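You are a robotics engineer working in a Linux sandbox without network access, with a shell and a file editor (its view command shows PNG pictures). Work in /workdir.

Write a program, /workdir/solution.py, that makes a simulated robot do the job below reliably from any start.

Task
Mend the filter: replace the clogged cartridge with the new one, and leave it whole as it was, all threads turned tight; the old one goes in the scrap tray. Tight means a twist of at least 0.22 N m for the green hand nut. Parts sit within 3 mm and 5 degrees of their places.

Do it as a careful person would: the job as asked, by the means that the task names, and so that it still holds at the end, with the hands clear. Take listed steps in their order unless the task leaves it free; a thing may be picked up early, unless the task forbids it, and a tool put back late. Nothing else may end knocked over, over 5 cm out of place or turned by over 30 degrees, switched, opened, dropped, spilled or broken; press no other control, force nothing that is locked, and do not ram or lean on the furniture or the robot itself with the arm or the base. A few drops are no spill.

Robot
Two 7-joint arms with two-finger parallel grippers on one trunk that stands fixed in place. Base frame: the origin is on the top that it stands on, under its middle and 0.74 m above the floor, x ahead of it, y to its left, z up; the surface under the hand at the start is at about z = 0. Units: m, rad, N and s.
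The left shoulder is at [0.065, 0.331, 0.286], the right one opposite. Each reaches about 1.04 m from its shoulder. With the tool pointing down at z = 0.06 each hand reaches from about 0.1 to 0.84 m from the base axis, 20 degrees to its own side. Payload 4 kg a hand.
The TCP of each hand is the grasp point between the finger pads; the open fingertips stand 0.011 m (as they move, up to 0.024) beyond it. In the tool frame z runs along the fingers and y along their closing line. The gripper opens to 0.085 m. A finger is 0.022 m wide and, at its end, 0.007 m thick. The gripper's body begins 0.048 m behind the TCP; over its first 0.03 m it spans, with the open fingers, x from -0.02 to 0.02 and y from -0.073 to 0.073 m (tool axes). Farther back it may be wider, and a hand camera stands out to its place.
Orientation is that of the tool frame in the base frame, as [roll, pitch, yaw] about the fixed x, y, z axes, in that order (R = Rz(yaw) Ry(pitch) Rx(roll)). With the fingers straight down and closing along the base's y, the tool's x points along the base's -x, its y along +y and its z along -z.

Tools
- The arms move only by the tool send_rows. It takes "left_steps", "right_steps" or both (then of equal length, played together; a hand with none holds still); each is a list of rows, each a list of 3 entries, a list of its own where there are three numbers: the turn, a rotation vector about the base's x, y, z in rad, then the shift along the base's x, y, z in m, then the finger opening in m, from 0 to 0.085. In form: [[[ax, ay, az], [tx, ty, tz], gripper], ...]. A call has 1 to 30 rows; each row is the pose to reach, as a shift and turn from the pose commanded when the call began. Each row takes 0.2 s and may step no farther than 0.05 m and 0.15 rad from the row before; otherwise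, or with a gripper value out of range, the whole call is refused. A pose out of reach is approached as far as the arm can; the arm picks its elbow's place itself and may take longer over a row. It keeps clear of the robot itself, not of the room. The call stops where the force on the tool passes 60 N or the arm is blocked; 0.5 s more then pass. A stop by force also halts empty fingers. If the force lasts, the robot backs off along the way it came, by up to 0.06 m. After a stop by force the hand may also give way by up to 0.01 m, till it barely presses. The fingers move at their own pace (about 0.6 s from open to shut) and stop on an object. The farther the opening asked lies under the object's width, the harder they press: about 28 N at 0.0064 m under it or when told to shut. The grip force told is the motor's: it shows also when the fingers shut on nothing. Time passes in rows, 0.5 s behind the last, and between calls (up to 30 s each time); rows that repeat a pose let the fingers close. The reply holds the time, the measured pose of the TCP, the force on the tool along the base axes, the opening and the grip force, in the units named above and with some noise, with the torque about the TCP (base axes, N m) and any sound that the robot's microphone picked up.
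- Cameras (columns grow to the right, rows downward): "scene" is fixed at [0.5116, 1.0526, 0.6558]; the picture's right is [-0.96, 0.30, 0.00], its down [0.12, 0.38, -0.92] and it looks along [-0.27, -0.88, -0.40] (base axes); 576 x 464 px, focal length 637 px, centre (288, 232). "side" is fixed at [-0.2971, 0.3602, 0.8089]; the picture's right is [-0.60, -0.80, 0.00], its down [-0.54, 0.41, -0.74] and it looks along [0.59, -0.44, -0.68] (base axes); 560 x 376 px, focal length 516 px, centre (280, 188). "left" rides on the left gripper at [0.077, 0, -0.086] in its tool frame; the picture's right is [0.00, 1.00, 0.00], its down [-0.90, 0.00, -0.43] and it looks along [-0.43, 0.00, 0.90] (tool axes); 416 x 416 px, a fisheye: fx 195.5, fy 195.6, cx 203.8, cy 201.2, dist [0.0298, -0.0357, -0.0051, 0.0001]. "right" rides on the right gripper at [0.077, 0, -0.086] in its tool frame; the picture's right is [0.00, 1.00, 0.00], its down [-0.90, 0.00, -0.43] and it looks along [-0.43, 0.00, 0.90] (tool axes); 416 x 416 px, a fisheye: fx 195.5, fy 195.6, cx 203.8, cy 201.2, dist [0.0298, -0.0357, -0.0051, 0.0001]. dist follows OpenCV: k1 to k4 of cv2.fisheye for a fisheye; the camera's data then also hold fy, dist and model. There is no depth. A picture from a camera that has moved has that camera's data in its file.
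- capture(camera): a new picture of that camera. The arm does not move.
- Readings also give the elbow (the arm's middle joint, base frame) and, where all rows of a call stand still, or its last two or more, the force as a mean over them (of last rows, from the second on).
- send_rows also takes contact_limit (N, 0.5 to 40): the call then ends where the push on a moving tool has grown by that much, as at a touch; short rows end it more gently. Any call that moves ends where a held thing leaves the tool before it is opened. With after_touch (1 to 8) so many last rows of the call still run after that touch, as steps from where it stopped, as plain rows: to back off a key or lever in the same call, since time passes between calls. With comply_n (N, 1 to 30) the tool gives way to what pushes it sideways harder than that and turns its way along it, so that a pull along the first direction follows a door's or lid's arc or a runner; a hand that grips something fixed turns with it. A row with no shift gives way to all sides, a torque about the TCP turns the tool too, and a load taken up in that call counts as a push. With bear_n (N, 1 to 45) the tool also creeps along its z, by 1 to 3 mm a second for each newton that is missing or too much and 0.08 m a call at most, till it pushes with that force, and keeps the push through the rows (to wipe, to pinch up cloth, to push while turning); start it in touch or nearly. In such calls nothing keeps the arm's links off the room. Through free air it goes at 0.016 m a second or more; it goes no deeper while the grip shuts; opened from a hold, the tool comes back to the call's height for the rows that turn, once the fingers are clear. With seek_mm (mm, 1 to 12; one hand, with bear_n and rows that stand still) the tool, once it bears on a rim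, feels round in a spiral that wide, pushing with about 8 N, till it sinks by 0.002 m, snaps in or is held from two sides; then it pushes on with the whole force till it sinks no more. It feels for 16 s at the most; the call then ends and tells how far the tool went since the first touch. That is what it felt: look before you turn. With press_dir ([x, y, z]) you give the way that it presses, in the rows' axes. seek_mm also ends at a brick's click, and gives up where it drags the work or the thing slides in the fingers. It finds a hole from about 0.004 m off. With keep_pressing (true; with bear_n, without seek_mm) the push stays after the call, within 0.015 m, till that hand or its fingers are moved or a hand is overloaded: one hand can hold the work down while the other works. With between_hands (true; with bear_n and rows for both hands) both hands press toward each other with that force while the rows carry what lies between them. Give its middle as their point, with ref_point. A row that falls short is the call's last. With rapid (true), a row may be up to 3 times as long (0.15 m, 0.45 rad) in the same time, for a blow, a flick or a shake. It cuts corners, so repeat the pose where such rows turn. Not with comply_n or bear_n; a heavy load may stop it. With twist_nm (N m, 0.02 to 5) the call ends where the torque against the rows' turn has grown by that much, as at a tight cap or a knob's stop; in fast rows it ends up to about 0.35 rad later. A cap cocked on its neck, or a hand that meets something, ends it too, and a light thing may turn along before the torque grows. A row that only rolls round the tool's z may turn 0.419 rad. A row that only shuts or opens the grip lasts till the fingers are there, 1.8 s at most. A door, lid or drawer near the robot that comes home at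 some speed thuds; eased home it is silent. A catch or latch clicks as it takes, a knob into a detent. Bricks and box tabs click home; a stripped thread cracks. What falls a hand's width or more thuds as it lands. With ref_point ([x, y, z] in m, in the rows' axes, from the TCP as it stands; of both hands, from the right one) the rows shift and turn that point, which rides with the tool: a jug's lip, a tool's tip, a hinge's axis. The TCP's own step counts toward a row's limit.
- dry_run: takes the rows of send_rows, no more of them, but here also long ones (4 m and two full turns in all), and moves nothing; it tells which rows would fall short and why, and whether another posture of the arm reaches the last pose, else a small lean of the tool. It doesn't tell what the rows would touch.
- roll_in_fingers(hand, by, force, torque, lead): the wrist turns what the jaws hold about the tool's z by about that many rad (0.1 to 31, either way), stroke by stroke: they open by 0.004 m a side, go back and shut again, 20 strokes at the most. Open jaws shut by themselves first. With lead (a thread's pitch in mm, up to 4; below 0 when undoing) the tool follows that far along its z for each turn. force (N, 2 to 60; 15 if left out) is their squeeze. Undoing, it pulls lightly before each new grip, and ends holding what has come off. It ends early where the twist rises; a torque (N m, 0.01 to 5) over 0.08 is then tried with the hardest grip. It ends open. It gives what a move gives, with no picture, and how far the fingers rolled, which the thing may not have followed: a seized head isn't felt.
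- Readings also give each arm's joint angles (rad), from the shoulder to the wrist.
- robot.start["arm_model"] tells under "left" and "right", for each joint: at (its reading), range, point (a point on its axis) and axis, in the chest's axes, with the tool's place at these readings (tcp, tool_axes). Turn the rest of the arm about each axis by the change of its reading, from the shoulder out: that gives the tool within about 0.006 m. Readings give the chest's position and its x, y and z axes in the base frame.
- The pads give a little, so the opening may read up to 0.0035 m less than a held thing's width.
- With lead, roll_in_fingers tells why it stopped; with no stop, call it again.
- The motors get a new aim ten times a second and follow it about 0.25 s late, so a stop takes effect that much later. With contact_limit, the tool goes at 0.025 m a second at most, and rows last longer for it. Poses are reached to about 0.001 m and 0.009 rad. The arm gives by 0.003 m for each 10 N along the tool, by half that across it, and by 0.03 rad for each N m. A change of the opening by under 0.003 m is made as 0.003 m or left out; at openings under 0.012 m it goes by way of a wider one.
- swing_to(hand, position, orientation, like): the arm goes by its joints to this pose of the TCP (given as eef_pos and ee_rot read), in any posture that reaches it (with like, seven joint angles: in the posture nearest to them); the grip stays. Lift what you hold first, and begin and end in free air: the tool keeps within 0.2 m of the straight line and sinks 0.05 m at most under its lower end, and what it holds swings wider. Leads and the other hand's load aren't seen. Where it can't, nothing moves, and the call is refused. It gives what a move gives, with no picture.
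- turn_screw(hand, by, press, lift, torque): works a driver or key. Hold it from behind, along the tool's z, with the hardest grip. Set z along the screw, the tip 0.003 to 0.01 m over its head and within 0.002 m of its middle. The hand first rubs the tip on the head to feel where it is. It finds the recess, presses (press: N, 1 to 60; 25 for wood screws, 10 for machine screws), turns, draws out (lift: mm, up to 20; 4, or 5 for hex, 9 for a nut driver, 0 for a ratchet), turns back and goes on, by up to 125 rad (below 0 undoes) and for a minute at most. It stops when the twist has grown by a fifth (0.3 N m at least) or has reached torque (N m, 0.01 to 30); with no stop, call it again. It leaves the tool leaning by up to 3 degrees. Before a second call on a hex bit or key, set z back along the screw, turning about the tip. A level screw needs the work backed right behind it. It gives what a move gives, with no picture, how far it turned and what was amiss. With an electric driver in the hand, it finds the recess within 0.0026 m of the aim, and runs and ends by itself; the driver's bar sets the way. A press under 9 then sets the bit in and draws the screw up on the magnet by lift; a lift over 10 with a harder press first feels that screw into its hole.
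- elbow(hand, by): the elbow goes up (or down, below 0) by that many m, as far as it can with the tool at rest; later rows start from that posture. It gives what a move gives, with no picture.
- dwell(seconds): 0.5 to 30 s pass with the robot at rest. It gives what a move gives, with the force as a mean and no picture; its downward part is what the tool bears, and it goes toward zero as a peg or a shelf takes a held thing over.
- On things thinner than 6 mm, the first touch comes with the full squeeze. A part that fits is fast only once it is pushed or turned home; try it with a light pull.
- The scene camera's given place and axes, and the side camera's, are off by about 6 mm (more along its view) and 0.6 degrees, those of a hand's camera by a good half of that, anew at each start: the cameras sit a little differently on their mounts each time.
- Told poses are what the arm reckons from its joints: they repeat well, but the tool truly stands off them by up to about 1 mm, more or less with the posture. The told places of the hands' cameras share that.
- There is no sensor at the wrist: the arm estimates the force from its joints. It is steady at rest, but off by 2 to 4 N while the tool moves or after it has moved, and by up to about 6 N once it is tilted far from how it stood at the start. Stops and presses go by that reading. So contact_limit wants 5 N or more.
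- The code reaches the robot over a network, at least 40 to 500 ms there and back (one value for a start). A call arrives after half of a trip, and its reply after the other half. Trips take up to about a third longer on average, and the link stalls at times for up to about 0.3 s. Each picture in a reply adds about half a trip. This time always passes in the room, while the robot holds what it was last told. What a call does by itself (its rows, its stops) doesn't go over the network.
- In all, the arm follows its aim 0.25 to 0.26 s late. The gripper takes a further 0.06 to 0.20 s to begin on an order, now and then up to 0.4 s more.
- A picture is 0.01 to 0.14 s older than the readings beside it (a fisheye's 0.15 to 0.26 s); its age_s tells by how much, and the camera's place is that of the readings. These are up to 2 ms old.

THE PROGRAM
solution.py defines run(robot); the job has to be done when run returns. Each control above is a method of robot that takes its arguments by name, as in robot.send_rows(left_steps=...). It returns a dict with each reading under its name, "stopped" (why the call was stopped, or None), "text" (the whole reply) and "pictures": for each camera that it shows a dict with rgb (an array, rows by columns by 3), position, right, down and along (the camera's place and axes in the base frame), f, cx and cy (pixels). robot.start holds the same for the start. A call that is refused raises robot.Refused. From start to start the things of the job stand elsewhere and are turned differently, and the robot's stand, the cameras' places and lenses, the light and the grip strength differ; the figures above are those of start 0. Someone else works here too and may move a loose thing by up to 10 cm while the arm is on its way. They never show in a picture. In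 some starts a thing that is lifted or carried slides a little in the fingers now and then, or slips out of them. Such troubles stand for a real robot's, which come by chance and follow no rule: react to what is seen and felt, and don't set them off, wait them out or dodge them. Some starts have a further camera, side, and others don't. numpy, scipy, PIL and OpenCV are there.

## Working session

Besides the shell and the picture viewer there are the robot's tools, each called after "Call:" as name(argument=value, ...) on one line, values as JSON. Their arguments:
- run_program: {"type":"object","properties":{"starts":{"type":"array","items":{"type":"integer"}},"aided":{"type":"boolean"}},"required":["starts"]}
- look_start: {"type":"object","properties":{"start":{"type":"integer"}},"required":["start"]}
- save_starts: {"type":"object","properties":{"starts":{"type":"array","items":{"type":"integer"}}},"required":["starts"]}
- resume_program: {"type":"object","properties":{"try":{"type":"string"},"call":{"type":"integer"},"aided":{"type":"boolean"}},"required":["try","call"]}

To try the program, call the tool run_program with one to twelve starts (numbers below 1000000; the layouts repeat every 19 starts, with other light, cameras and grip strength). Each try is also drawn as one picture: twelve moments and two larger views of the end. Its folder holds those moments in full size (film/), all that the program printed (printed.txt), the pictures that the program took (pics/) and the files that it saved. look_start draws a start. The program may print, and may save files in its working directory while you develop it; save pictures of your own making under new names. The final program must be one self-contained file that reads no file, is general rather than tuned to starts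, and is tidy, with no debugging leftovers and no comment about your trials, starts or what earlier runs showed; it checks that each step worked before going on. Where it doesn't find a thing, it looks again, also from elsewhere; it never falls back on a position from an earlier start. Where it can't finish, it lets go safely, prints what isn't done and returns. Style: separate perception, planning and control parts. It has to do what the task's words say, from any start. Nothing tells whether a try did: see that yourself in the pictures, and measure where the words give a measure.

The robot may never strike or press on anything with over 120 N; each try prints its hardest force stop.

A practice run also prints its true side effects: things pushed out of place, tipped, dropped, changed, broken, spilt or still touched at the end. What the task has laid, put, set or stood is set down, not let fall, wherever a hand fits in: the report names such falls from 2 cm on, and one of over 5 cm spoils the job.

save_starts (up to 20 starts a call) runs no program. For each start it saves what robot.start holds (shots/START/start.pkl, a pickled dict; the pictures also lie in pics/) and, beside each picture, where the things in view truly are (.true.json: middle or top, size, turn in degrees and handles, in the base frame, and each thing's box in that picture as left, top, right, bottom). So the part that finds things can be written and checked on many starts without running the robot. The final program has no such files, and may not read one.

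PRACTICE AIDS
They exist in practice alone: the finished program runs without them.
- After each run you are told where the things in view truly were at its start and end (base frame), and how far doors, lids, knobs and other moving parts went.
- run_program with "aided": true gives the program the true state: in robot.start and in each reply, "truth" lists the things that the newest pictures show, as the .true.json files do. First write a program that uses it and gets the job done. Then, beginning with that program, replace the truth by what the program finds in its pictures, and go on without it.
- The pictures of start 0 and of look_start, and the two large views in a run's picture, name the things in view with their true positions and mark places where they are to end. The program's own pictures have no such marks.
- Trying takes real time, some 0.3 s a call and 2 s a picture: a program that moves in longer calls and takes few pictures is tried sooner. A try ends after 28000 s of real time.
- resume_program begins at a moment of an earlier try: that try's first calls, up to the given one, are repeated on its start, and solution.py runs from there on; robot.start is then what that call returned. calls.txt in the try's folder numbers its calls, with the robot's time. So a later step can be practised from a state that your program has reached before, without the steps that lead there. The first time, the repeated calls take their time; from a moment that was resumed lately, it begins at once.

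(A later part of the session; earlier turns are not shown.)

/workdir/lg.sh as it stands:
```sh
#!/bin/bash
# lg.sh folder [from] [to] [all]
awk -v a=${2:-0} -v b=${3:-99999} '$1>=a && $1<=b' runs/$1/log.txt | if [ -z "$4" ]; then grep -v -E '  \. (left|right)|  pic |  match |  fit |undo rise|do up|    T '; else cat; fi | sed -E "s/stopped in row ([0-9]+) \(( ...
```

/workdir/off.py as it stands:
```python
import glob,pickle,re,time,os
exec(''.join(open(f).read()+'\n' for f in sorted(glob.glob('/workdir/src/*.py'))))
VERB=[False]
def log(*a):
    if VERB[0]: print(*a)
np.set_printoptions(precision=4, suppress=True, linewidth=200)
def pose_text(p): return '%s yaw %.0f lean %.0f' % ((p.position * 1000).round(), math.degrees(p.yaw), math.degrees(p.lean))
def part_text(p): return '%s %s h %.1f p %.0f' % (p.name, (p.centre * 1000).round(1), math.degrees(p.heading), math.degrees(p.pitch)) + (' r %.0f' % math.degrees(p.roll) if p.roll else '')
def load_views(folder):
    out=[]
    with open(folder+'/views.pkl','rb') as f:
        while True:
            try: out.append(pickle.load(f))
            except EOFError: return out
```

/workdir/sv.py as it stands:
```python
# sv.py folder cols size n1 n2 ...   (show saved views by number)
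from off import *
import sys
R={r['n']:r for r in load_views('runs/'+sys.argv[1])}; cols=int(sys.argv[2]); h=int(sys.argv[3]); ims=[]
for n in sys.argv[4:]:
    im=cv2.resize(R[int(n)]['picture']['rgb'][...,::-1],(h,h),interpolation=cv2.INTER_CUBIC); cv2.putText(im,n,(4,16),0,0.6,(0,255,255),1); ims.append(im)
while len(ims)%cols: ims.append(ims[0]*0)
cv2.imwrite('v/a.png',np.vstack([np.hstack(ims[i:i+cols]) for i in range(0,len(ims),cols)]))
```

Call:
run_program(starts=[20,22,23,27,29,32,33,36], aided=true)

```text
start 20: the program ran to its end; ended at 1420 s after 816 calls; force stops 0; side effects: fh old was dropped, not set down; fh yoke was dropped, not set down; fh bell was dropped, not set down; picture: runs/022_start20/film.png
truly, at the start (base frame, m): new cartridge middle [0.27, 0.219, 0.048], turned 87.0 degrees; filter bell middle [0.189, 0.07, 0.101], turned -90.0 degrees; clamp yoke middle [0.189, 0.07, 0.146], turned -90.0 degrees; green hand nut middle [0.189, 0.126, 0.165], turned -90.0 degrees; green hand nut middle [0.189, 0.014, 0.165], turned -90.0 degrees; scrap tray top [0.133, -0.161, 0.004], turned 97.0 degrees; filter leaflet middle [0.462, 0.175, 0.133], turned -84.0 degrees; scrap tray middle [0.133, -0.161, 0.018], turned -83.0 degrees
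truly, at the end (base frame, m): new cartridge middle [0.19, 0.07, 0.088], turned -60.0 degrees; filter bell middle [0.19, 0.07, 0.1], turned -94.0 degrees; clamp yoke middle [0.19, 0.07, 0.146], turned -90.0 degrees; green hand nut middle [0.189, 0.126, 0.165], turned -20.0 degrees; green hand nut middle [0.189, 0.014, 0.165], turned -155.0 degrees; clogged cartridge middle [0.124, -0.165, 0.052], turned -96.0 degrees; scrap tray top [0.131, -0.161, 0.004], turned 97.0 degrees
truly, parts that move: mailer right inner wall turns from 90 (shut) to 0 (open) degrees: 0 at the start, 0 to 0 on the way, 0 at the end; mailer right wall top turns from 90 (shut) to 0 (open) degrees: 0 at the start, 0 to 0 on the way, 0 at the end; mailer right lid wing turns from 90 (shut) to 0 (open) degrees: 0 at the start, 0 to 0 on the way, 0 at the end; mailer right back ear turns from 90 (shut) to 0 (open) degrees: 0 at the start, 0 to 0 on the way, 0 at the end; mailer right outer wall turns from 90 (shut) to 0 (open) degrees: -0 at the start, -0 to -0 on the way, -0 at the end; mailer lid turns from 90 (shut) to 0 (open) degrees: -0 at the start, -0 to -0 on the way, -0 at the end; mailer tuck flap turns from 90 (shut) to 0 (open) degrees: -0 at the start, -0 to -0 on the way, -0 at the end; mailer right front ear turns from 90 (shut) to 0 (open) degrees: -0 at the start, -0 to -0 on the way, -0 at the end
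Trouble: the bell slipped out of the fingers.
Trouble: the clogged cartridge slipped out of the fingers.
Trouble: the left arm refused a move: it found no way there; nothing moved.
Trouble: the new cartridge slipped out of the fingers.
Trouble: the fingers did not close on the new cartridge.
Trouble: the yoke slipped out of the fingers.
Trouble: the left nut slipped out of the fingers.
The filter is mended.

start 22: the program ran to its end; ended at 1374 s after 729 calls; force stops 0; side effects: none; picture: runs/022_start22/film.png
truly, at the start (base frame, m): new cartridge middle [0.284, 0.1, 0.048], turned 138.0 degrees; filter bell middle [0.189, -0.03, 0.101], turned -90.0 degrees; clamp yoke middle [0.189, -0.03, 0.146], turned -90.0 degrees; green hand nut middle [0.189, 0.026, 0.165], turned -90.0 degrees; green hand nut middle [0.189, -0.086, 0.165], turned -90.0 degrees; scrap tray top [0.34, -0.118, 0.004], turned 57.0 degrees; filter leaflet middle [0.472, 0.208, 0.133], turned -87.0 degrees; scrap tray middle [0.34, -0.118, 0.018], turned -123.0 degrees
truly, at the end (base frame, m): new cartridge middle [0.189, -0.03, 0.088], turned -124.0 degrees; filter bell middle [0.189, -0.03, 0.1], turned -171.0 degrees; clamp yoke middle [0.189, -0.03, 0.146], turned -90.0 degrees; green hand nut middle [0.189, 0.026, 0.165], turned -30.0 degrees; green hand nut middle [0.189, -0.086, 0.165], turned 162.0 degrees; clogged cartridge middle [0.344, -0.115, 0.052], turned -89.0 degrees; scrap tray top [0.34, -0.118, 0.004], turned 57.0 degrees
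truly, parts that move: mailer right inner wall turns from 90 (shut) to 0 (open) degrees: 0 at the start, 0 to 0 on the way, 0 at the end; mailer right wall top turns from 90 (shut) to 0 (open) degrees: 0 at the start, 0 to 0 on the way, 0 at the end; mailer right lid wing turns from 90 (shut) to 0 (open) degrees: 0 at the start, 0 to 0 on the way, 0 at the end; mailer right back ear turns from 90 (shut) to 0 (open) degrees: 0 at the start, 0 to 0 on the way, 0 at the end; mailer right outer wall turns from 90 (shut) to 0 (open) degrees: -0 at the start, -0 to -0 on the way, -0 at the end
Trouble: the yoke slipped out of the fingers.
Trouble: the bell slipped out of the fingers.
Trouble: the clogged cartridge slipped out of the fingers.
Trouble: the new cartridge slipped out of the fingers.
Trouble: the new cartridge slipped out of the fingers.
Trouble: the bell slipped out of the fingers.
Trouble: the yoke slipped out of the fingers.
The filter is mended.

start 23: the program ran to its end; ended at 647 s after 312 calls; force stops 0; side effects: none; picture: runs/022_start23/film.png
truly, at the start (base frame, m): new cartridge middle [0.089, 0.076, 0.048], turned 141.0 degrees; filter bell middle [0.189, 0.02, 0.101], turned -90.0 degrees; clamp yoke middle [0.189, 0.02, 0.146], turned -90.0 degrees; green hand nut middle [0.189, 0.076, 0.165], turned -90.0 degrees; green hand nut middle [0.189, -0.036, 0.165], turned -90.0 degrees; scrap tray top [0.203, -0.202, 0.004], turned 118.0 degrees; filter leaflet middle [0.421, 0.179, 0.133], turned -88.0 degrees; scrap tray middle [0.203, -0.202, 0.018], turned -62.0 degrees
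truly, at the end (base frame, m): new cartridge middle [0.075, -0.003, 0.02], turned -168.0 degrees; filter bell middle [0.114, -0.121, 0.061], turned -136.0 degrees; clamp yoke middle [0.244, 0.155, 0.006], turned -45.0 degrees; green hand nut middle [0.373, -0.121, 0.013], turned -45.0 degrees; green hand nut middle [0.438, -0.155, 0.013], turned -30.0 degrees; clogged cartridge middle [0.199, -0.206, 0.052], turned -105.0 degrees; scrap tray top [0.203, -0.202, 0.004], turned 118.0 degrees
Trouble: the right nut slipped out of the fingers.
Trouble: the new cartridge slipped out of the fingers.
Trouble: no hand gets to the new cartridge.
Trouble: no hand gets to the new cartridge.
Trouble: no hand gets to the new cartridge.
Trouble: no hand gets to the new cartridge.
Trouble: no hand gets to the new cartridge.
Not done: fit the new cartridge; fit the bell; fit the yoke; screw on the right nut; screw on the left nut; check that the right nut is tight; check that the left nut is tight; check that the clogged cartridge is in the tray.

start 27: the program ran to its end; ended at 1675 s after 1091 calls; force stops 0; side effects: fh nut1 on the floor; picture: runs/022_start27/film.png
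truly, at the start (base frame, m): new cartridge middle [0.157, -0.246, 0.048], turned 153.0 degrees; filter bell middle [0.111, -0.07, 0.101], turned 90.0 degrees; clamp yoke middle [0.111, -0.07, 0.146], turned 90.0 degrees; green hand nut middle [0.111, -0.126, 0.165], turned 90.0 degrees; green hand nut middle [0.111, -0.014, 0.165], turned 90.0 degrees; scrap tray top [0.181, 0.138, 0.004], turned -113.0 degrees; label middle [0.155, -0.575, 0.075], turned 90.0 degrees
truly, at the end (base frame, m): new cartridge middle [0.157, -0.246, 0.048], turned 153.0 degrees; filter bell middle [0.111, -0.07, 0.101], turned 90.0 degrees; clamp yoke middle [0.111, -0.07, 0.146], turned 90.0 degrees; green hand nut middle [0.263, -0.034, 0.013], turned 45.0 degrees; green hand nut middle [0.451, -1.301, -0.727], turned -139.0 degrees; scrap tray top [0.181, 0.138, 0.004], turned -113.0 degrees
Trouble: the left nut slipped out of the fingers.
Trouble: the left nut is not to be seen.
Trouble: the left nut is not to be seen.
Trouble: the left nut is not to be seen.
Trouble: the left nut is not to be seen.
Trouble: the left nut is not to be seen.
Not done: take off the left nut; take off the yoke; take off the bell; scrap the clogged cartridge; fit the new cartridge; fit the bell; fit the yoke; screw on the right nut; screw on the left nut; check that the right nut is tight; check that the left nut is tight; check that the clogged cartridge is in the tray.

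start 29: the program ran to its end; ended at 1109 s after 567 calls; force stops 0; side effects: none; picture: runs/022_start29/film.png
truly, at the start (base frame, m): new cartridge middle [0.213, 0.279, 0.048], turned 68.0 degrees; filter bell middle [0.189, 0.02, 0.101], turned -90.0 degrees; clamp yoke middle [0.189, 0.02, 0.146], turned -90.0 degrees; green hand nut middle [0.189, 0.076, 0.165], turned -90.0 degrees; green hand nut middle [0.189, -0.036, 0.165], turned -90.0 degrees; scrap tray top [0.334, -0.143, 0.004], turned 85.0 degrees; scrap tray middle [0.334, -0.143, 0.018], turned -95.0 degrees; filter leaflet middle [0.472, 0.18, 0.133], turned -85.0 degrees
truly, at the end (base frame, m): new cartridge middle [0.189, 0.02, 0.088], turned 68.0 degrees; filter bell middle [0.19, 0.02, 0.1], turned -161.0 degrees; clamp yoke middle [0.189, 0.02, 0.146], turned 90.0 degrees; green hand nut middle [0.189, 0.076, 0.165], turned 104.0 degrees; green hand nut middle [0.189, -0.036, 0.165], turned -138.0 degrees; clogged cartridge middle [0.334, -0.143, 0.052], turned -95.0 degrees; scrap tray top [0.334, -0.143, 0.004], turned 85.0 degrees
truly, parts that move: mailer right inner wall turns from 90 (shut) to 0 (open) degrees: 0 at the start, 0 to 0 on the way, 0 at the end
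Trouble: the left nut slipped out of the fingers.
Trouble: the bell slipped out of the fingers.
The filter is mended.

start 32: the program ran to its end; ended at 813 s after 429 calls; force stops 0; side effects: none; picture: runs/022_start32/film.png
truly, at the start (base frame, m): new cartridge middle [0.077, 0.153, 0.048], turned -16.0 degrees; filter bell middle [0.189, 0.07, 0.101], turned -90.0 degrees; clamp yoke middle [0.189, 0.07, 0.146], turned -90.0 degrees; green hand nut middle [0.189, 0.126, 0.165], turned -90.0 degrees; green hand nut middle [0.189, 0.014, 0.165], turned -90.0 degrees; scrap tray top [0.328, -0.13, 0.004], turned 94.0 degrees; filter leaflet middle [0.422, 0.21, 0.133], turned -100.0 degrees; scrap tray middle [0.328, -0.13, 0.018], turned -86.0 degrees
truly, at the end (base frame, m): new cartridge middle [0.077, 0.153, 0.048], turned -16.0 degrees; filter bell middle [0.19, 0.07, 0.101], turned -90.0 degrees; clamp yoke middle [0.189, 0.07, 0.146], turned -90.0 degrees; green hand nut middle [0.088, 0.089, 0.015], turned 126.0 degrees; green hand nut middle [0.159, -0.126, 0.013], turned -90.0 degrees; scrap tray top [0.328, -0.13, 0.004], turned 94.0 degrees
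Trouble: the left nut slipped out of the fingers.
Trouble: the fingers did not close on the left nut.
Trouble: the fingers met something on their way to the left nut.
Trouble: the fingers did not close on the left nut.
Trouble: the fingers did not close on the left nut.
Trouble: the fingers did not close on the left nut.
Not done: take off the left nut; take off the yoke; take off the bell; scrap the clogged cartridge; fit the new cartridge; fit the bell; fit the yoke; screw on the right nut; screw on the left nut; check that the right nut is tight; check that the left nut is tight; check that the clogged cartridge is in the tray.

start 33: the program ran to its end; ended at 937 s after 447 calls; force stops 0; side effects: none; picture: runs/022_start33/film.png
truly, at the start (base frame, m): new cartridge middle [0.057, 0.237, 0.048], turned 146.0 degrees; filter bell middle [0.189, 0.07, 0.101], turned -90.0 degrees; clamp yoke middle [0.189, 0.07, 0.146], turned -90.0 degrees; green hand nut middle [0.189, 0.126, 0.165], turned -90.0 degrees; green hand nut middle [0.189, 0.014, 0.165], turned -90.0 degrees; scrap tray top [0.225, -0.172, 0.004], turned 82.0 degrees; filter leaflet middle [0.393, 0.228, 0.133], turned -71.0 degrees
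truly, at the end (base frame, m): 
Trouble: the new cartridge slipped out of the fingers.
Trouble: the bell slipped out of the fingers.
Trouble: the right nut slipped out of the fingers.
Trouble: no hand gets to the right nut.
Trouble: no hand gets to the right nut.
Trouble: no hand gets to the right nut.
Trouble: no hand gets to the right nut.
Trouble: no hand gets to the right nut.
Not done: screw on the right nut; screw on the left nut; check that the right nut is tight; check that the left nut is tight; check that the clogged cartridge is in the tray.

start 36: the program ran to its end; ended at 1113 s after 517 calls; force stops 0; side effects: none; picture: runs/022_start36/film.png
truly, at the start (base frame, m): new cartridge middle [0.135, -0.212, 0.048], turned 41.0 degrees; filter bell middle [0.111, -0.07, 0.101], turned 90.0 degrees; clamp yoke middle [0.111, -0.07, 0.146], turned 90.0 degrees; green hand nut middle [0.111, -0.126, 0.165], turned 90.0 degrees; green hand nut middle [0.111, -0.014, 0.165], turned 90.0 degrees; scrap tray top [0.199, 0.096, 0.004], turned -115.0 degrees; label middle [0.155, -0.575, 0.075], turned 90.0 degrees; label feeder middle [0.11, -0.575, 0.038], turned 90.0 degrees; mailer right inner wall middle [0.196, -0.712, 0.002], turned to 0.0 degrees (shut 90.0, open 0.0); mailer right front ear middle [0.279, -0.786, 0.002], turned to -0.0 degrees (shut 90.0, open 0.0)
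truly, at the end (base frame, m): new cartridge middle [0.111, -0.071, 0.088], turned 160.0 degrees; filter bell middle [0.111, -0.071, 0.101], turned 74.0 degrees; clamp yoke middle [0.056, 0.2, 0.013], turned -146.0 degrees; green hand nut middle [0.282, -0.034, 0.013], turned -159.0 degrees; green hand nut middle [0.301, 0.014, 0.013], turned 135.0 degrees; clogged cartridge middle [0.197, 0.096, 0.052], turned 87.0 degrees; scrap tray top [0.199, 0.096, 0.004], turned -115.0 degrees
truly, parts that move: mailer right inner wall turns from 90 (shut) to 0 (open) degrees: 0 at the start, 0 to 0 on the way, 0 at the end; mailer right front ear turns from 90 (shut) to 0 (open) degrees: -0 at the start, -0 to -0 on the way, -0 at the end; mailer right wall top turns from 90 (shut) to 0 (open) degrees: 0 at the start, 0 to 0 on the way, 0 at the end; mailer right outer wall turns from 90 (shut) to 0 (open) degrees: -0 at the start, -0 to -0 on the way, -0 at the end; mailer right back ear turns from 90 (shut) to 0 (open) degrees: 0 at the start, 0 to 0 on the way, 0 at the end
Trouble: the right nut slipped out of the fingers.
Trouble: the new cartridge slipped out of the fingers.
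Trouble: the yoke slipped out of the fingers.
Trouble: the left arm did not get where it was sent (stopped in row 13 (left hand): the arm was blocked (hand on something outside); the commanded pose is now the measured one).
Trouble: the left arm did not get where it was sent (stopped in row 7 (left hand): the arm was blocked (upper arm on something outside); the commanded pose is now the measured one).
Trouble: the left arm did not get where it was sent (stopped in row 11 (left hand): the arm was blocked (upper arm on something outside); the commanded pose is now the measured one).
Trouble: the left arm did not get where it was sent (stopped in row 2 (left hand): the arm was blocked (upper arm on something outside); the commanded pose is now the measured one).
Trouble: the left arm did not get where it was sent (stopped in row 2 (left hand): the arm was blocked (upper arm on something outside); the commanded pose is now the measured one).
Not done: fit the yoke; screw on the right nut; screw on the left nut; check that the right nut is tight; check that the left nut is tight; check that the clogged cartridge is in the tray.
```

```bash
cd /workdir; t=$(grep HOOK runs/022_start36/log.txt | tail -1 | awk '{print $1}'); ./lg.sh 022_start36 $t 9999 | uniq -f1 | head -50; echo; ./lg.sh 022_start36 $t 9999 all | grep -B3 -m3 "TROUBLE the left" | cut -c1-250; grep "T clamp" runs/022_start36/log.txt | tail -3; python t16.py 022_start36 022_start23 022_start32 022_start33
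```

```text
 858.7   in hand yoke [ 65.4 189.1   6. ] h 585.3 p 0 -> yoke [ 66.7 190.2   6. ] h 570.5 p 0
 858.7   go the filter right cost 0.90 [110.8 -67.6 164.7] yaw 270 lean -0 3
 858.7 HOOK drops yoke
 863.0 TROUBLE the yoke slipped out of the fingers
 866.0   go a lookout right cost 0.00 [ 64.9 111.9 300. ] yaw 270 lean 0 3
 872.9   guess 0.95 yoke [ 53.5 200.1   6. ] h 36.0 p 0
 872.9   go a lookout right cost 0.80 [ 21.4 167.6 170. ] yaw 270 lean 0 3
 877.3     elbow [-0.076  -0.1641  0.6479]
 882.2   go a lookout right cost 0.00 [ 86.   78.6 170. ] yaw 270 lean 0 3
 887.7       recognise 0.48 yoke [ 59.  202.1   6. ] h 34.4 p 0
 887.7   guess 0.69 yoke [285.9  43.3   6. ] h 78.0 p 0
 887.7   go a lookout right cost 0.01 [193.8 -12.1 170. ] yaw 240 lean 0 3
 895.2   go a lookout right cost 0.01 [301.4 -34.9 170. ] yaw 240 lean 0 3
 900.8       recognise 0.15 yoke [276.   46.2   6. ] h 73.3 p 0
 900.8   go a lookout right cost 0.01 [184.9 111.9 300. ] yaw 270 lean 0 3
 908.2   go a lookout right cost 0.96 [201.8 159.8 300. ] yaw 300 lean 0 3
 915.0   guess 0.56 yoke [225.2  -9.4   6. ] h 0.0 p 0
 915.0   go a lookout right cost 0.03 [225.4 -31.4 170. ] yaw 270 lean 0 3
 922.8   go a lookout right cost 0.04 [ 225.4 -141.4  170. ] yaw 270 lean 0 3
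 928.4       recognise 0.19 yoke [204.2  -2.5  16.7] h -22.6 p 7
 928.4   go a lookout right cost 0.01 [124.6   7.8 300. ] yaw 270 lean 0 3
 936.5   guess 0.56 yoke [228.   65.2   6. ] h 144.0 p 0
 936.5   go a lookout right cost 0.05 [234.4 -45.9 170. ] yaw 300 lean 0 3
 944.8   go a lookout right cost 0.01 [222.   42.9 170. ] yaw 240 lean 0 3
 951.2       recognise 0.16 yoke [232.4  66.9  10. ] h 143.4 p 0
 951.2   go a lookout right cost 0.05 [ 11.5 150.6 300. ] yaw 330 lean 0 3
 956.9     elbow [ 0.025  -0.1541  0.6669]
 963.4   guess 0.65 yoke [294.7  37.7   6. ] h 78.0 p 0
 963.4   go a lookout right cost 0.00 [202.6 -17.7 170. ] yaw 240 lean 0 3
 973.2   go a lookout right cost 0.01 [310.2 -40.5 170. ] yaw 240 lean 0 3
 976.1     elbow [-0.0001 -0.196   0.68  ]
 981.3       recognise 0.16 yoke [287.1  60.1  38.4] h 80.3 p 32
 981.3   guess 0.58 yoke [277.9  -1.5   6. ] h 144.0 p 0
 981.3   go a lookout right cost 0.00 [ 207.3 -112.8  170. ] yaw 240 lean 0 3
 988.6   go a lookout right cost 0.00 [271.9 -23.8 170. ] yaw 240 lean 0 3
 994.1       recognise 0.14 yoke [297.8 -13.2   6. ] h 148.8 p 0
 994.1   go a lookout right cost 0.00 [296.4 122.1 300. ] yaw 240 lean 0 3
1002.1   guess 0.59 yoke [219.9  18.1   6. ] h 156.0 p 0
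1002.1   go a lookout right cost 0.06 [236.2 -98.7 170. ] yaw 300 lean 0 3
1011.2   go a lookout right cost 0.01 [204.    1.6 170. ] yaw 240 lean 0 3
1017.7       recognise 0.20 yoke [218.4  23.9  36.1] h 334.7 p 0 r 74
1017.7   guess 0.58 yoke [105.1 180.5   6. ] h 102.0 p 0
1017.7   go a lookout right cost 0.03 [ 90.  102.5 170. ] yaw 300 lean 0 3
1025.8   go a lookout right cost 0.01 [159.1 114.9 170. ] yaw 270 lean 0 3
1031.5       recognise 0.10 yoke [112.5 178.7   6. ] h 100.8 p 0
1047.5   go a lookout left cost 2.79 [132.3 461.4 300. ] yaw 150 lean 0 4
1052.9 TROUBLE the left arm did not get where it was sent (stopped in row 13 (left hand): the arm was blocked (hand on something outside); the commanded pose is now the measured one)
1055.5   go a lookout left cost 0.10 [141.7 189.1 300. ] yaw 0 lean 0 4
1060.5 TROUBLE the left arm did not get where it was sent (stopped in row 7 (left hand): the arm was blocked (upper arm on something outside); the commanded pose is now the measured one)
1063.3   go a lookout left cost 0.10 [141.7 189.1 300. ] yaw 0 lean 0 4

1047.5   go a lookout left cost 2.79 [132.3 461.4 300. ] yaw 150 lean 0 4
1049.3         . left [351.8 189.2 480.6] yaw 154 lean -0 gap 85.2 gf 0.1 F [-0.1, -0.7, 0.4] tw 0.030 elb [0.08 0.33 0.71] q7 -0.005  
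1052.9         . left [193.9 380.4 337. ] yaw 146 lean 3 gap 85.2 gf 0.0 F [-1.6, -2.4, -1.5] tw -0.250 elb [-0.13  0.34  0.66] q7 0.796 stopped in row 13 (left hand): the arm was blocked (h
1052.9 TROUBLE the left arm did not get where it was sent (stopped in row 13 (left hand): the arm was blocked (hand on something outside); the commanded pose is now the measured one)
--
1055.5   go a lookout left cost 0.10 [141.7 189.1 300. ] yaw 0 lean 0 4
1057.4         . left [193.9 380.5 337.1] yaw 146 lean 3 gap 85.2 gf 0.0 F [1.1, -1.8, -1.6] tw -0.150 elb [-0.13  0.34  0.66] q7 0.782  
1060.5         . left [220.  336.2 329.4] yaw 112 lean 3 gap 85.2 gf 0.0 F [-0.7, -1.5, -1.4] tw 0.090 elb [-0.1   0.36  0.67] q7 1.192 stopped in row 7 (left hand): the arm was blocked (upp
1060.5 TROUBLE the left arm did not get where it was sent (stopped in row 7 (left hand): the arm was blocked (upper arm on something outside); the commanded pose is now the measured one)
--
1063.3   go a lookout left cost 0.10 [141.7 189.1 300. ] yaw 0 lean 0 4
1065.2         . left [220.1 336.2 329.4] yaw 112 lean 3 gap 85.2 gf 0.1 F [-0.6, -0.8, -0.6] tw 0.050 elb [-0.1   0.36  0.68] q7 1.196  
1068.2         . left [251.2 257.3 312.6] yaw 51 lean 1 gap 85.2 gf 0.0 F [-0.9, 0.4, 1.4] tw 0.040 elb [-0.03  0.38  0.7 ] q7 1.874 stopped in row 11 (left hand): the arm was blocked (upper
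1068.2 TROUBLE the left arm did not get where it was sent (stopped in row 11 (left hand): the arm was blocked (upper arm on something outside); the commanded pose is now the measured one)
 551.1         T clamp yoke [0.065, 0.189, 0.006] yaw -135.0 tilt 0
 858.7         T clamp yoke [0.066, 0.19, 0.006] yaw -149.0 tilt 0
 863.0         T clamp yoke [0.056, 0.2, 0.013] yaw -146.0 tilt 90
```

View /workdir/runs/022_start36/film.png

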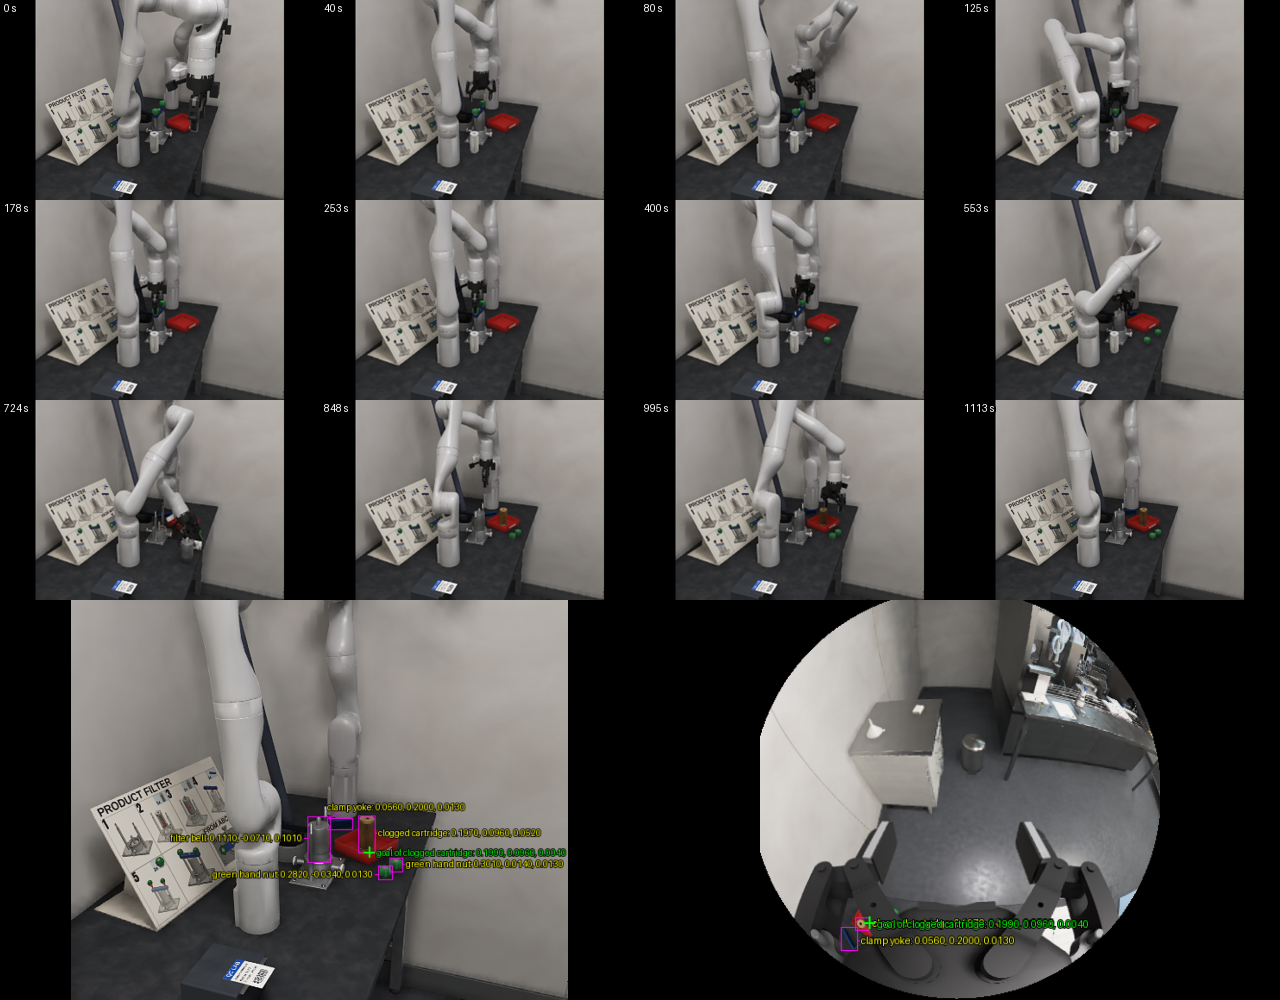

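View /workdir/v/a.png

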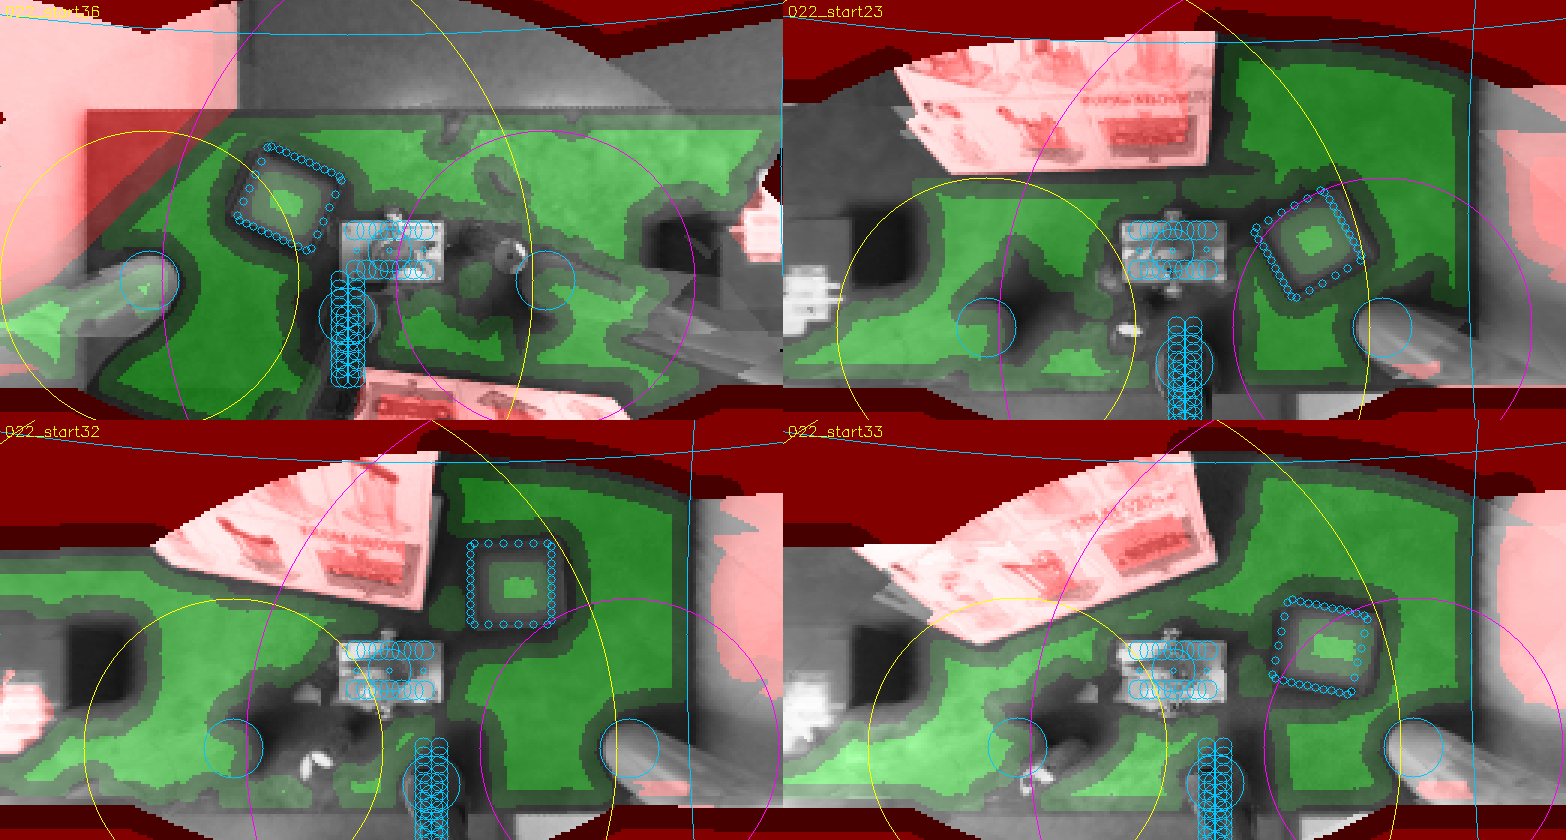

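```bash
cd /workdir && for s in 23 32 33; do echo == $s; t=$(grep HOOK runs/022_start$s/log.txt | tail -1 | awk '{print $1}'); ./lg.sh 022_start$s $t 9999 | uniq -f1 | grep -v elbow | head -36; grep -E " T (green|new)" runs/022_start$s/log.txt | tail -4; done
```

```text
== 23
 594.2   in hand new cartridge [88.6 75.9 48. ] h 0.0 p 0 -> new cartridge [88.2 75.9 48. ] h 0.0 p 0
 594.2   go the filter left cost 0.37 [188.2  19.6 122.9] yaw 120 lean -0 3
 594.2 HOOK drops new cartridge
 597.6 TROUBLE the new cartridge slipped out of the fingers
 600.2   go a lookout left cost 0.01 [ 88.7 152.8 300. ] yaw 90 lean 0 3
 608.0   guess 0.76 new cartridge [77.6 -5.4 20. ] h 108.0 p 90
 608.0   go a lookout left cost 1.02 [158.5  54.8 170. ] yaw 30 lean 0 3
 617.6   go a lookout left cost 0.10 [ 91.3  78.2 170. ] yaw 120 lean 0 3
 623.9       recognise 0.84 new cartridge [74.6 -2.8 20. ] h 102.8 p 90
 623.9   found new cartridge [74.6 -2.8 20. ] h 102.8 p 90
 623.9 TROUBLE no hand gets to the new cartridge
 468.1         T green hand nut [0.373, -0.121, 0.038] yaw -44.0 tilt 5
 471.1         T green hand nut [0.373, -0.121, 0.014] yaw -45.0 tilt 5
 472.7         T green hand nut [0.373, -0.121, 0.013] yaw -45.0 tilt 0
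 597.6         T new cartridge [0.075, -0.003, 0.02] yaw -168.0 tilt 90
== 32
 382.2 HOOK drops left nut
 385.7 TROUBLE the left nut slipped out of the fingers
 388.1   go a lookout left cost 0.00 [ 65.9 -99.8 300. ] yaw 90 lean 0 3
 393.2   guess 0.99 left nut [97.7 97.2 15.2] h 66.0 p 90
 393.2   go a lookout left cost 0.07 [114.2 157.9 170. ] yaw 30 lean 0 4
 402.1   go a lookout left cost 0.01 [109.6 141.6 170. ] yaw 120 lean 0 3
 407.9       recognise 0.86 left nut [98.9 98.3 15.2] h 250.9 p 90
 407.9   found left nut [98.9 98.3 15.2] h 250.9 p 90
 418.6   go the left nut right cost 6.24 [97.5 94.6 25. ] yaw 281 lean 0 3
 424.4       pose 0.45
 424.4   sight left nut [98.9 98.3 15.2] h 250.9 p 90 -> None
 424.4   go a lookout right cost 0.01 [ 98.6  21.3 300. ] yaw 270 lean 0 3
 428.8   guess 1.00 left nut [96.9 94.3 15.2] h 78.0 p 90
 428.8   go a lookout right cost 0.06 [109.6  67.1 170. ] yaw 330 lean 0 3
 435.9   go a lookout right cost 0.10 [ 84.1 121.6 170. ] yaw 150 lean 0 3
 444.9       recognise 0.92 left nut [98.2 98.9 15.2] h 252.3 p 90
 444.9   found left nut [98.2 98.9 15.2] h 252.3 p 90
 457.8   go the left nut left cost 6.33 [97.  95.1 25. ] yaw -48 lean 0 3
 467.1       pose 0.42
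 467.1   sight left nut [98.2 98.9 15.2] h 252.3 p 90 -> None
 467.1   go a lookout left cost 0.03 [ 59.9 165.7 300. ] yaw 120 lean 0 3
 476.0   guess 1.00 left nut [96.2 92.9 15.2] h 78.0 p 90
 476.0   go a lookout left cost 0.04 [  4.1 171.1 170. ] yaw 120 lean 0 3
 484.7   go a lookout left cost 0.01 [111.7 148.3 170. ] yaw 120 lean 0 3
 488.6       recognise 0.77 left nut [98.3 98.7 15.7] h 251.8 p 90
 488.6   found left nut [98.3 98.7 15.7] h 251.8 p 90
 501.6   go the left nut right cost 8.22 [97.  94.9 25.6] yaw 282 lean 0 3
 507.3       pose 0.49
 507.3   sight left nut [98.3 98.7 15.7] h 251.8 p 90 -> None
 507.3   go a lookout right cost 0.01 [ 98.1  21.7 300. ] yaw 270 lean 0 3
 511.7   guess 1.00 left nut [96.3 94.7 15.2] h 78.0 p 90
 511.7   go a lookout right cost 0.06 [109.1  67.5 170. ] yaw 330 lean 0 3
 518.6   go a lookout right cost 0.10 [ 83.5 122.  170. ] yaw 150 lean 0 3
 529.4       recognise 0.85 left nut [98.3 99.  15.2] h 252.4 p 90
 529.4   found left nut [98.3 99.  15.2] h 252.4 p 90
 542.1   go the left nut left cost 8.33 [97.1 95.2 25. ] yaw -48 lean 0 3
 642.8         T green hand nut [0.093, 0.099, 0.015] yaw 132.0 tilt 90
 733.4         T green hand nut [0.091, 0.097, 0.015] yaw 130.0 tilt 90
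 769.9         T green hand nut [0.089, 0.093, 0.015] yaw 145.0 tilt 90
 804.2         T green hand nut [0.088, 0.089, 0.015] yaw 126.0 tilt 90
== 33
 888.1   in hand right nut [391.  -99.8  13. ] h -14.6 p 0 -> right nut [391.2 -99.5  13. ] h -14.1 p 0
 888.1   go the filter left cost 0.42 [189.7  13.8 186.5] yaw 105 lean 0 3
 888.1 HOOK drops right nut
 892.3 TROUBLE the right nut slipped out of the fingers
 895.1   go a lookout left cost 0.01 [352.  -33.4 300. ] yaw 120 lean 0 3
 898.9   guess 0.98 right nut [ 532.5 -236.1   15.2] h 132.0 p 90
 898.9   go a lookout left cost 0.95 [ 358.2 -196.   170. ] yaw 150 lean 0 3
 906.3   go a lookout left cost 2.03 [ 419.4 -199.4  170. ] yaw 180 lean 0 3
 911.5       recognise 0.87 right nut [ 542.5 -246.2   13. ] h -0.5 p 180
 911.5   found right nut [ 542.5 -246.2   13. ] h -0.5 p 180
 911.5 TROUBLE no hand gets to the right nut
 679.8         T new cartridge [0.188, 0.07, 0.154] yaw -143.0 tilt 180
 681.5         T new cartridge [0.189, 0.07, 0.135] yaw -143.0 tilt 180
 683.0         T new cartridge [0.189, 0.07, 0.138] yaw -143.0 tilt 180
 687.7         T new cartridge [0.188, 0.07, 0.088] yaw -143.0 tilt 180
```

```bash
cd /workdir && ./lg.sh 022_start32 542 9999 | uniq -f1 | grep -v -E "elbow|lookout|guess|recognise|  dry" | head -50; ./lg.sh 022_start32 407 470 all | grep -E "pic|pose " | head -12;  ./lg.sh 022_start36 866 890 all | grep -E "pic"; ./lg.sh 022_start33 640 692 all | grep -E "pic|sight|in hand"
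```

```text
 542.1   go the left nut left cost 8.33 [97.1 95.2 25. ] yaw -48 lean 0 3
 551.6       pose 0.46
 551.6   sight left nut [98.3 99.  15.2] h 252.4 p 90 -> None
 576.1   found left nut [98.4 98.5 15.2] h 251.6 p 90
 588.2   go the left nut right cost 10.24 [97.2 94.7 25. ] yaw 282 lean 0 3
 594.1       pose 0.34
 594.1   sight left nut [98.4 98.5 15.2] h 251.6 p 90 -> None
 613.1   found left nut [98.3 98.8 15.2] h 250.9 p 90
 624.9   go the left nut left cost 10.34 [96.9 95.  25. ] yaw -49 lean 0 3
 634.7       pose 0.51
 634.7   sight left nut [98.3 98.8 15.2] h 250.9 p 90 -> left nut [99.4 97.  15.2] h 252.3 p 90
 641.5 TROUBLE the fingers did not close on the left nut
 667.1   found left nut [93.9 97.8 15.2] h 221.6 p 90
 667.1   go the left nut left cost 10.11 [91.6 91.5 32.2] yaw 102 lean -17 3
 674.9       pose 0.47
 674.9   sight left nut [93.9 97.8 15.2] h 221.6 p 90 -> None
 691.0   found left nut [93.8 98.1 17.2] h 223.1 p 90
 691.0   go the left nut left cost 8.10 [91.7 91.8 29.2] yaw 103 lean -17 3
 697.6       pose 0.54
 697.6   sight left nut [93.8 98.1 17.2] h 223.1 p 90 -> left nut [94.  99.  17.2] h 218.3 p 90
 700.1 TROUBLE the fingers met something on their way to the left nut
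 720.0   found left nut [94.  98.2 15.2] h 221.3 p 90
 720.0   go the left nut left cost 11.00 [91.  95.5 30. ] yaw 131 lean 0 3
 727.3       pose 0.77
 727.3   sight left nut [94.  98.2 15.2] h 221.3 p 90 -> left nut [94.3 98.2 15.2] h 220.2 p 90
 733.4 TROUBLE the fingers did not close on the left nut
 752.9   found left nut [91.6 96.4 15.2] h 219.6 p 90
 752.9   go the left nut left cost 12.66 [88.5 93.8 25. ] yaw -35 lean 0 3
 763.2       pose 0.65
 763.2   sight left nut [91.6 96.4 15.2] h 219.6 p 90 -> left nut [92.1 95.5 15.2] h 221.6 p 90
 769.9 TROUBLE the fingers did not close on the left nut
 791.3   found left nut [89.6 92.1 15.2] h 235.9 p 90
 791.3   go the left nut left cost 8.61 [87.4 88.8 25. ] yaw 131 lean 0 3
 797.5       pose 0.54
 797.5   sight left nut [89.6 92.1 15.2] h 235.9 p 90 -> left nut [90.3 92.2 15.2] h 232.4 p 90
 804.2 TROUBLE the fingers did not close on the left nut
 407.9         pic 19
 424.4         pic 20
 424.4       pose 0.45
 428.8         pic 21
 435.9         pic 22
 444.9         pic 23
 467.1         pic 24
 467.1       pose 0.42
 872.9         pic 46
 882.2         pic 47
 887.7         pic 48
 652.8         pic 32
 652.8   sight new cartridge [279.7 145.2  48. ] h 450.0 p 0 -> new cartridge [280.3 147.   48. ] h 450.0 p 0
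 666.4         pic 33
 666.4   sight new cartridge [280.3 147.   48. ] h 450.0 p 0 -> new cartridge [280.1 145.9  48. ] h 450.0 p 0
 673.7         pic 34
 673.7   in hand new cartridge [279.4 145.5  48. ] h 450.0 p 0 -> new cartridge [280.1 145.6  48. ] h 450.0 p 0
 690.9         pic 35
 690.9   sight new cartridge [189.7  70.2  88. ] h 300.0 p 0 -> new cartridge [189.4  70.5  88. ] h 300.0 p 0
```

```bash
cd /workdir && ./lg.sh 022_start32 727 734 all | grep -E "\. left" | cut -c1-170; ./lg.sh 022_start32 763 770 all | grep -E "\. left" | cut -c1-170;  ./lg.sh 022_start32 797 805 all | grep -E "\. left" | cut -c1-170; python sv.py 022_start32 3 480 19 20 24; cp v/a.png v/b1.png;  python sv.py 022_start36 2 480 47 48; cp v/a.png v/b2.png; python sv.py 022_start33 1 480 33; python - <<'EOF'
import cv2,numpy as np
a=cv2.imread('/workdir/v/b1.png'); b=np.hstack([cv2.imread('/workdir/v/b2.png'),cv2.imread('/workdir/v/a.png')]); cv2.imwrite('/workdir/v/a.png',np.vstack([a,b]))
EOF
```

```text
 727.3         . left [90.7 96.  90.5] yaw 131 lean 0 gap 40.3 gf 0.0 F [0.9, 0.5, 2.6] tw 0.130 elb [0.09 0.22 0.69] q7 -0.716  
 731.0         . left [91.7 95.5 29.3] yaw 130 lean 0 gap 40.1 gf 0.0 F [0.1, -0.2, 3.2] tw 0.090 elb [0.1  0.13 0.65] q7 -0.763  
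 732.1         . left [91.8 95.3 30.6] yaw 130 lean 0 gap 40.3 gf 0.0 F [-0.1, -0.4, 2.7] tw 0.080 elb [0.1  0.13 0.65] q7 -0.763  
 733.4         . left [91.8 95.3 30.5] yaw 130 lean 0 gap 25.9 gf 23.0 F [-0.1, -0.8, 2.6] tw 0.090 elb [0.1  0.13 0.65] q7 -0.757  
 763.2         . left [88.7 93.4 85.5] yaw -35 lean 0 gap 50.4 gf 0.0 F [0.2, 0.9, 2.6] tw 0.120 elb [0.07 0.2  0.69] q7 2.452  
 766.9         . left [88.6 93.1 24.7] yaw -33 lean -0 gap 50.4 gf 0.1 F [0.4, -0.2, 1.5] tw 0.180 elb [0.09 0.12 0.65] q7 2.135  
 768.0         . left [88.7 92.8 25.7] yaw -33 lean 0 gap 50.4 gf 0.2 F [0.8, -0.2, 0.6] tw 0.090 elb [0.1  0.12 0.65] q7 2.145  
 769.9         . left [88.7 92.9 25.5] yaw -33 lean 0 gap 26.4 gf 23.9 F [0.8, -0.2, 0.8] tw 0.090 elb [0.1  0.12 0.65] q7 2.145  
 797.5         . left [87.7 88.4 83.9] yaw 131 lean -0 gap 50.4 gf 0.1 F [-0.8, 0.5, 2.6] tw -0.060 elb [0.12 0.2  0.68] q7 -0.901  
 801.1         . left [87.8 89.  25.1] yaw 127 lean 0 gap 50.4 gf 0.1 F [0.6, -0.1, 1.9] tw 0.110 elb [0.1  0.12 0.65] q7 -0.983  
 802.3         . left [87.9 88.9 25.1] yaw 127 lean -0 gap 50.4 gf 0.0 F [0.5, 0.3, 1.2] tw 0.090 elb [0.1  0.12 0.65] q7 -0.981  
 804.2         . left [87.9 88.9 25.1] yaw 127 lean -0 gap 26.4 gf 23.3 F [0.7, 0.0, 2.0] tw 0.080 elb [0.11 0.12 0.65] q7 -0.981  
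```

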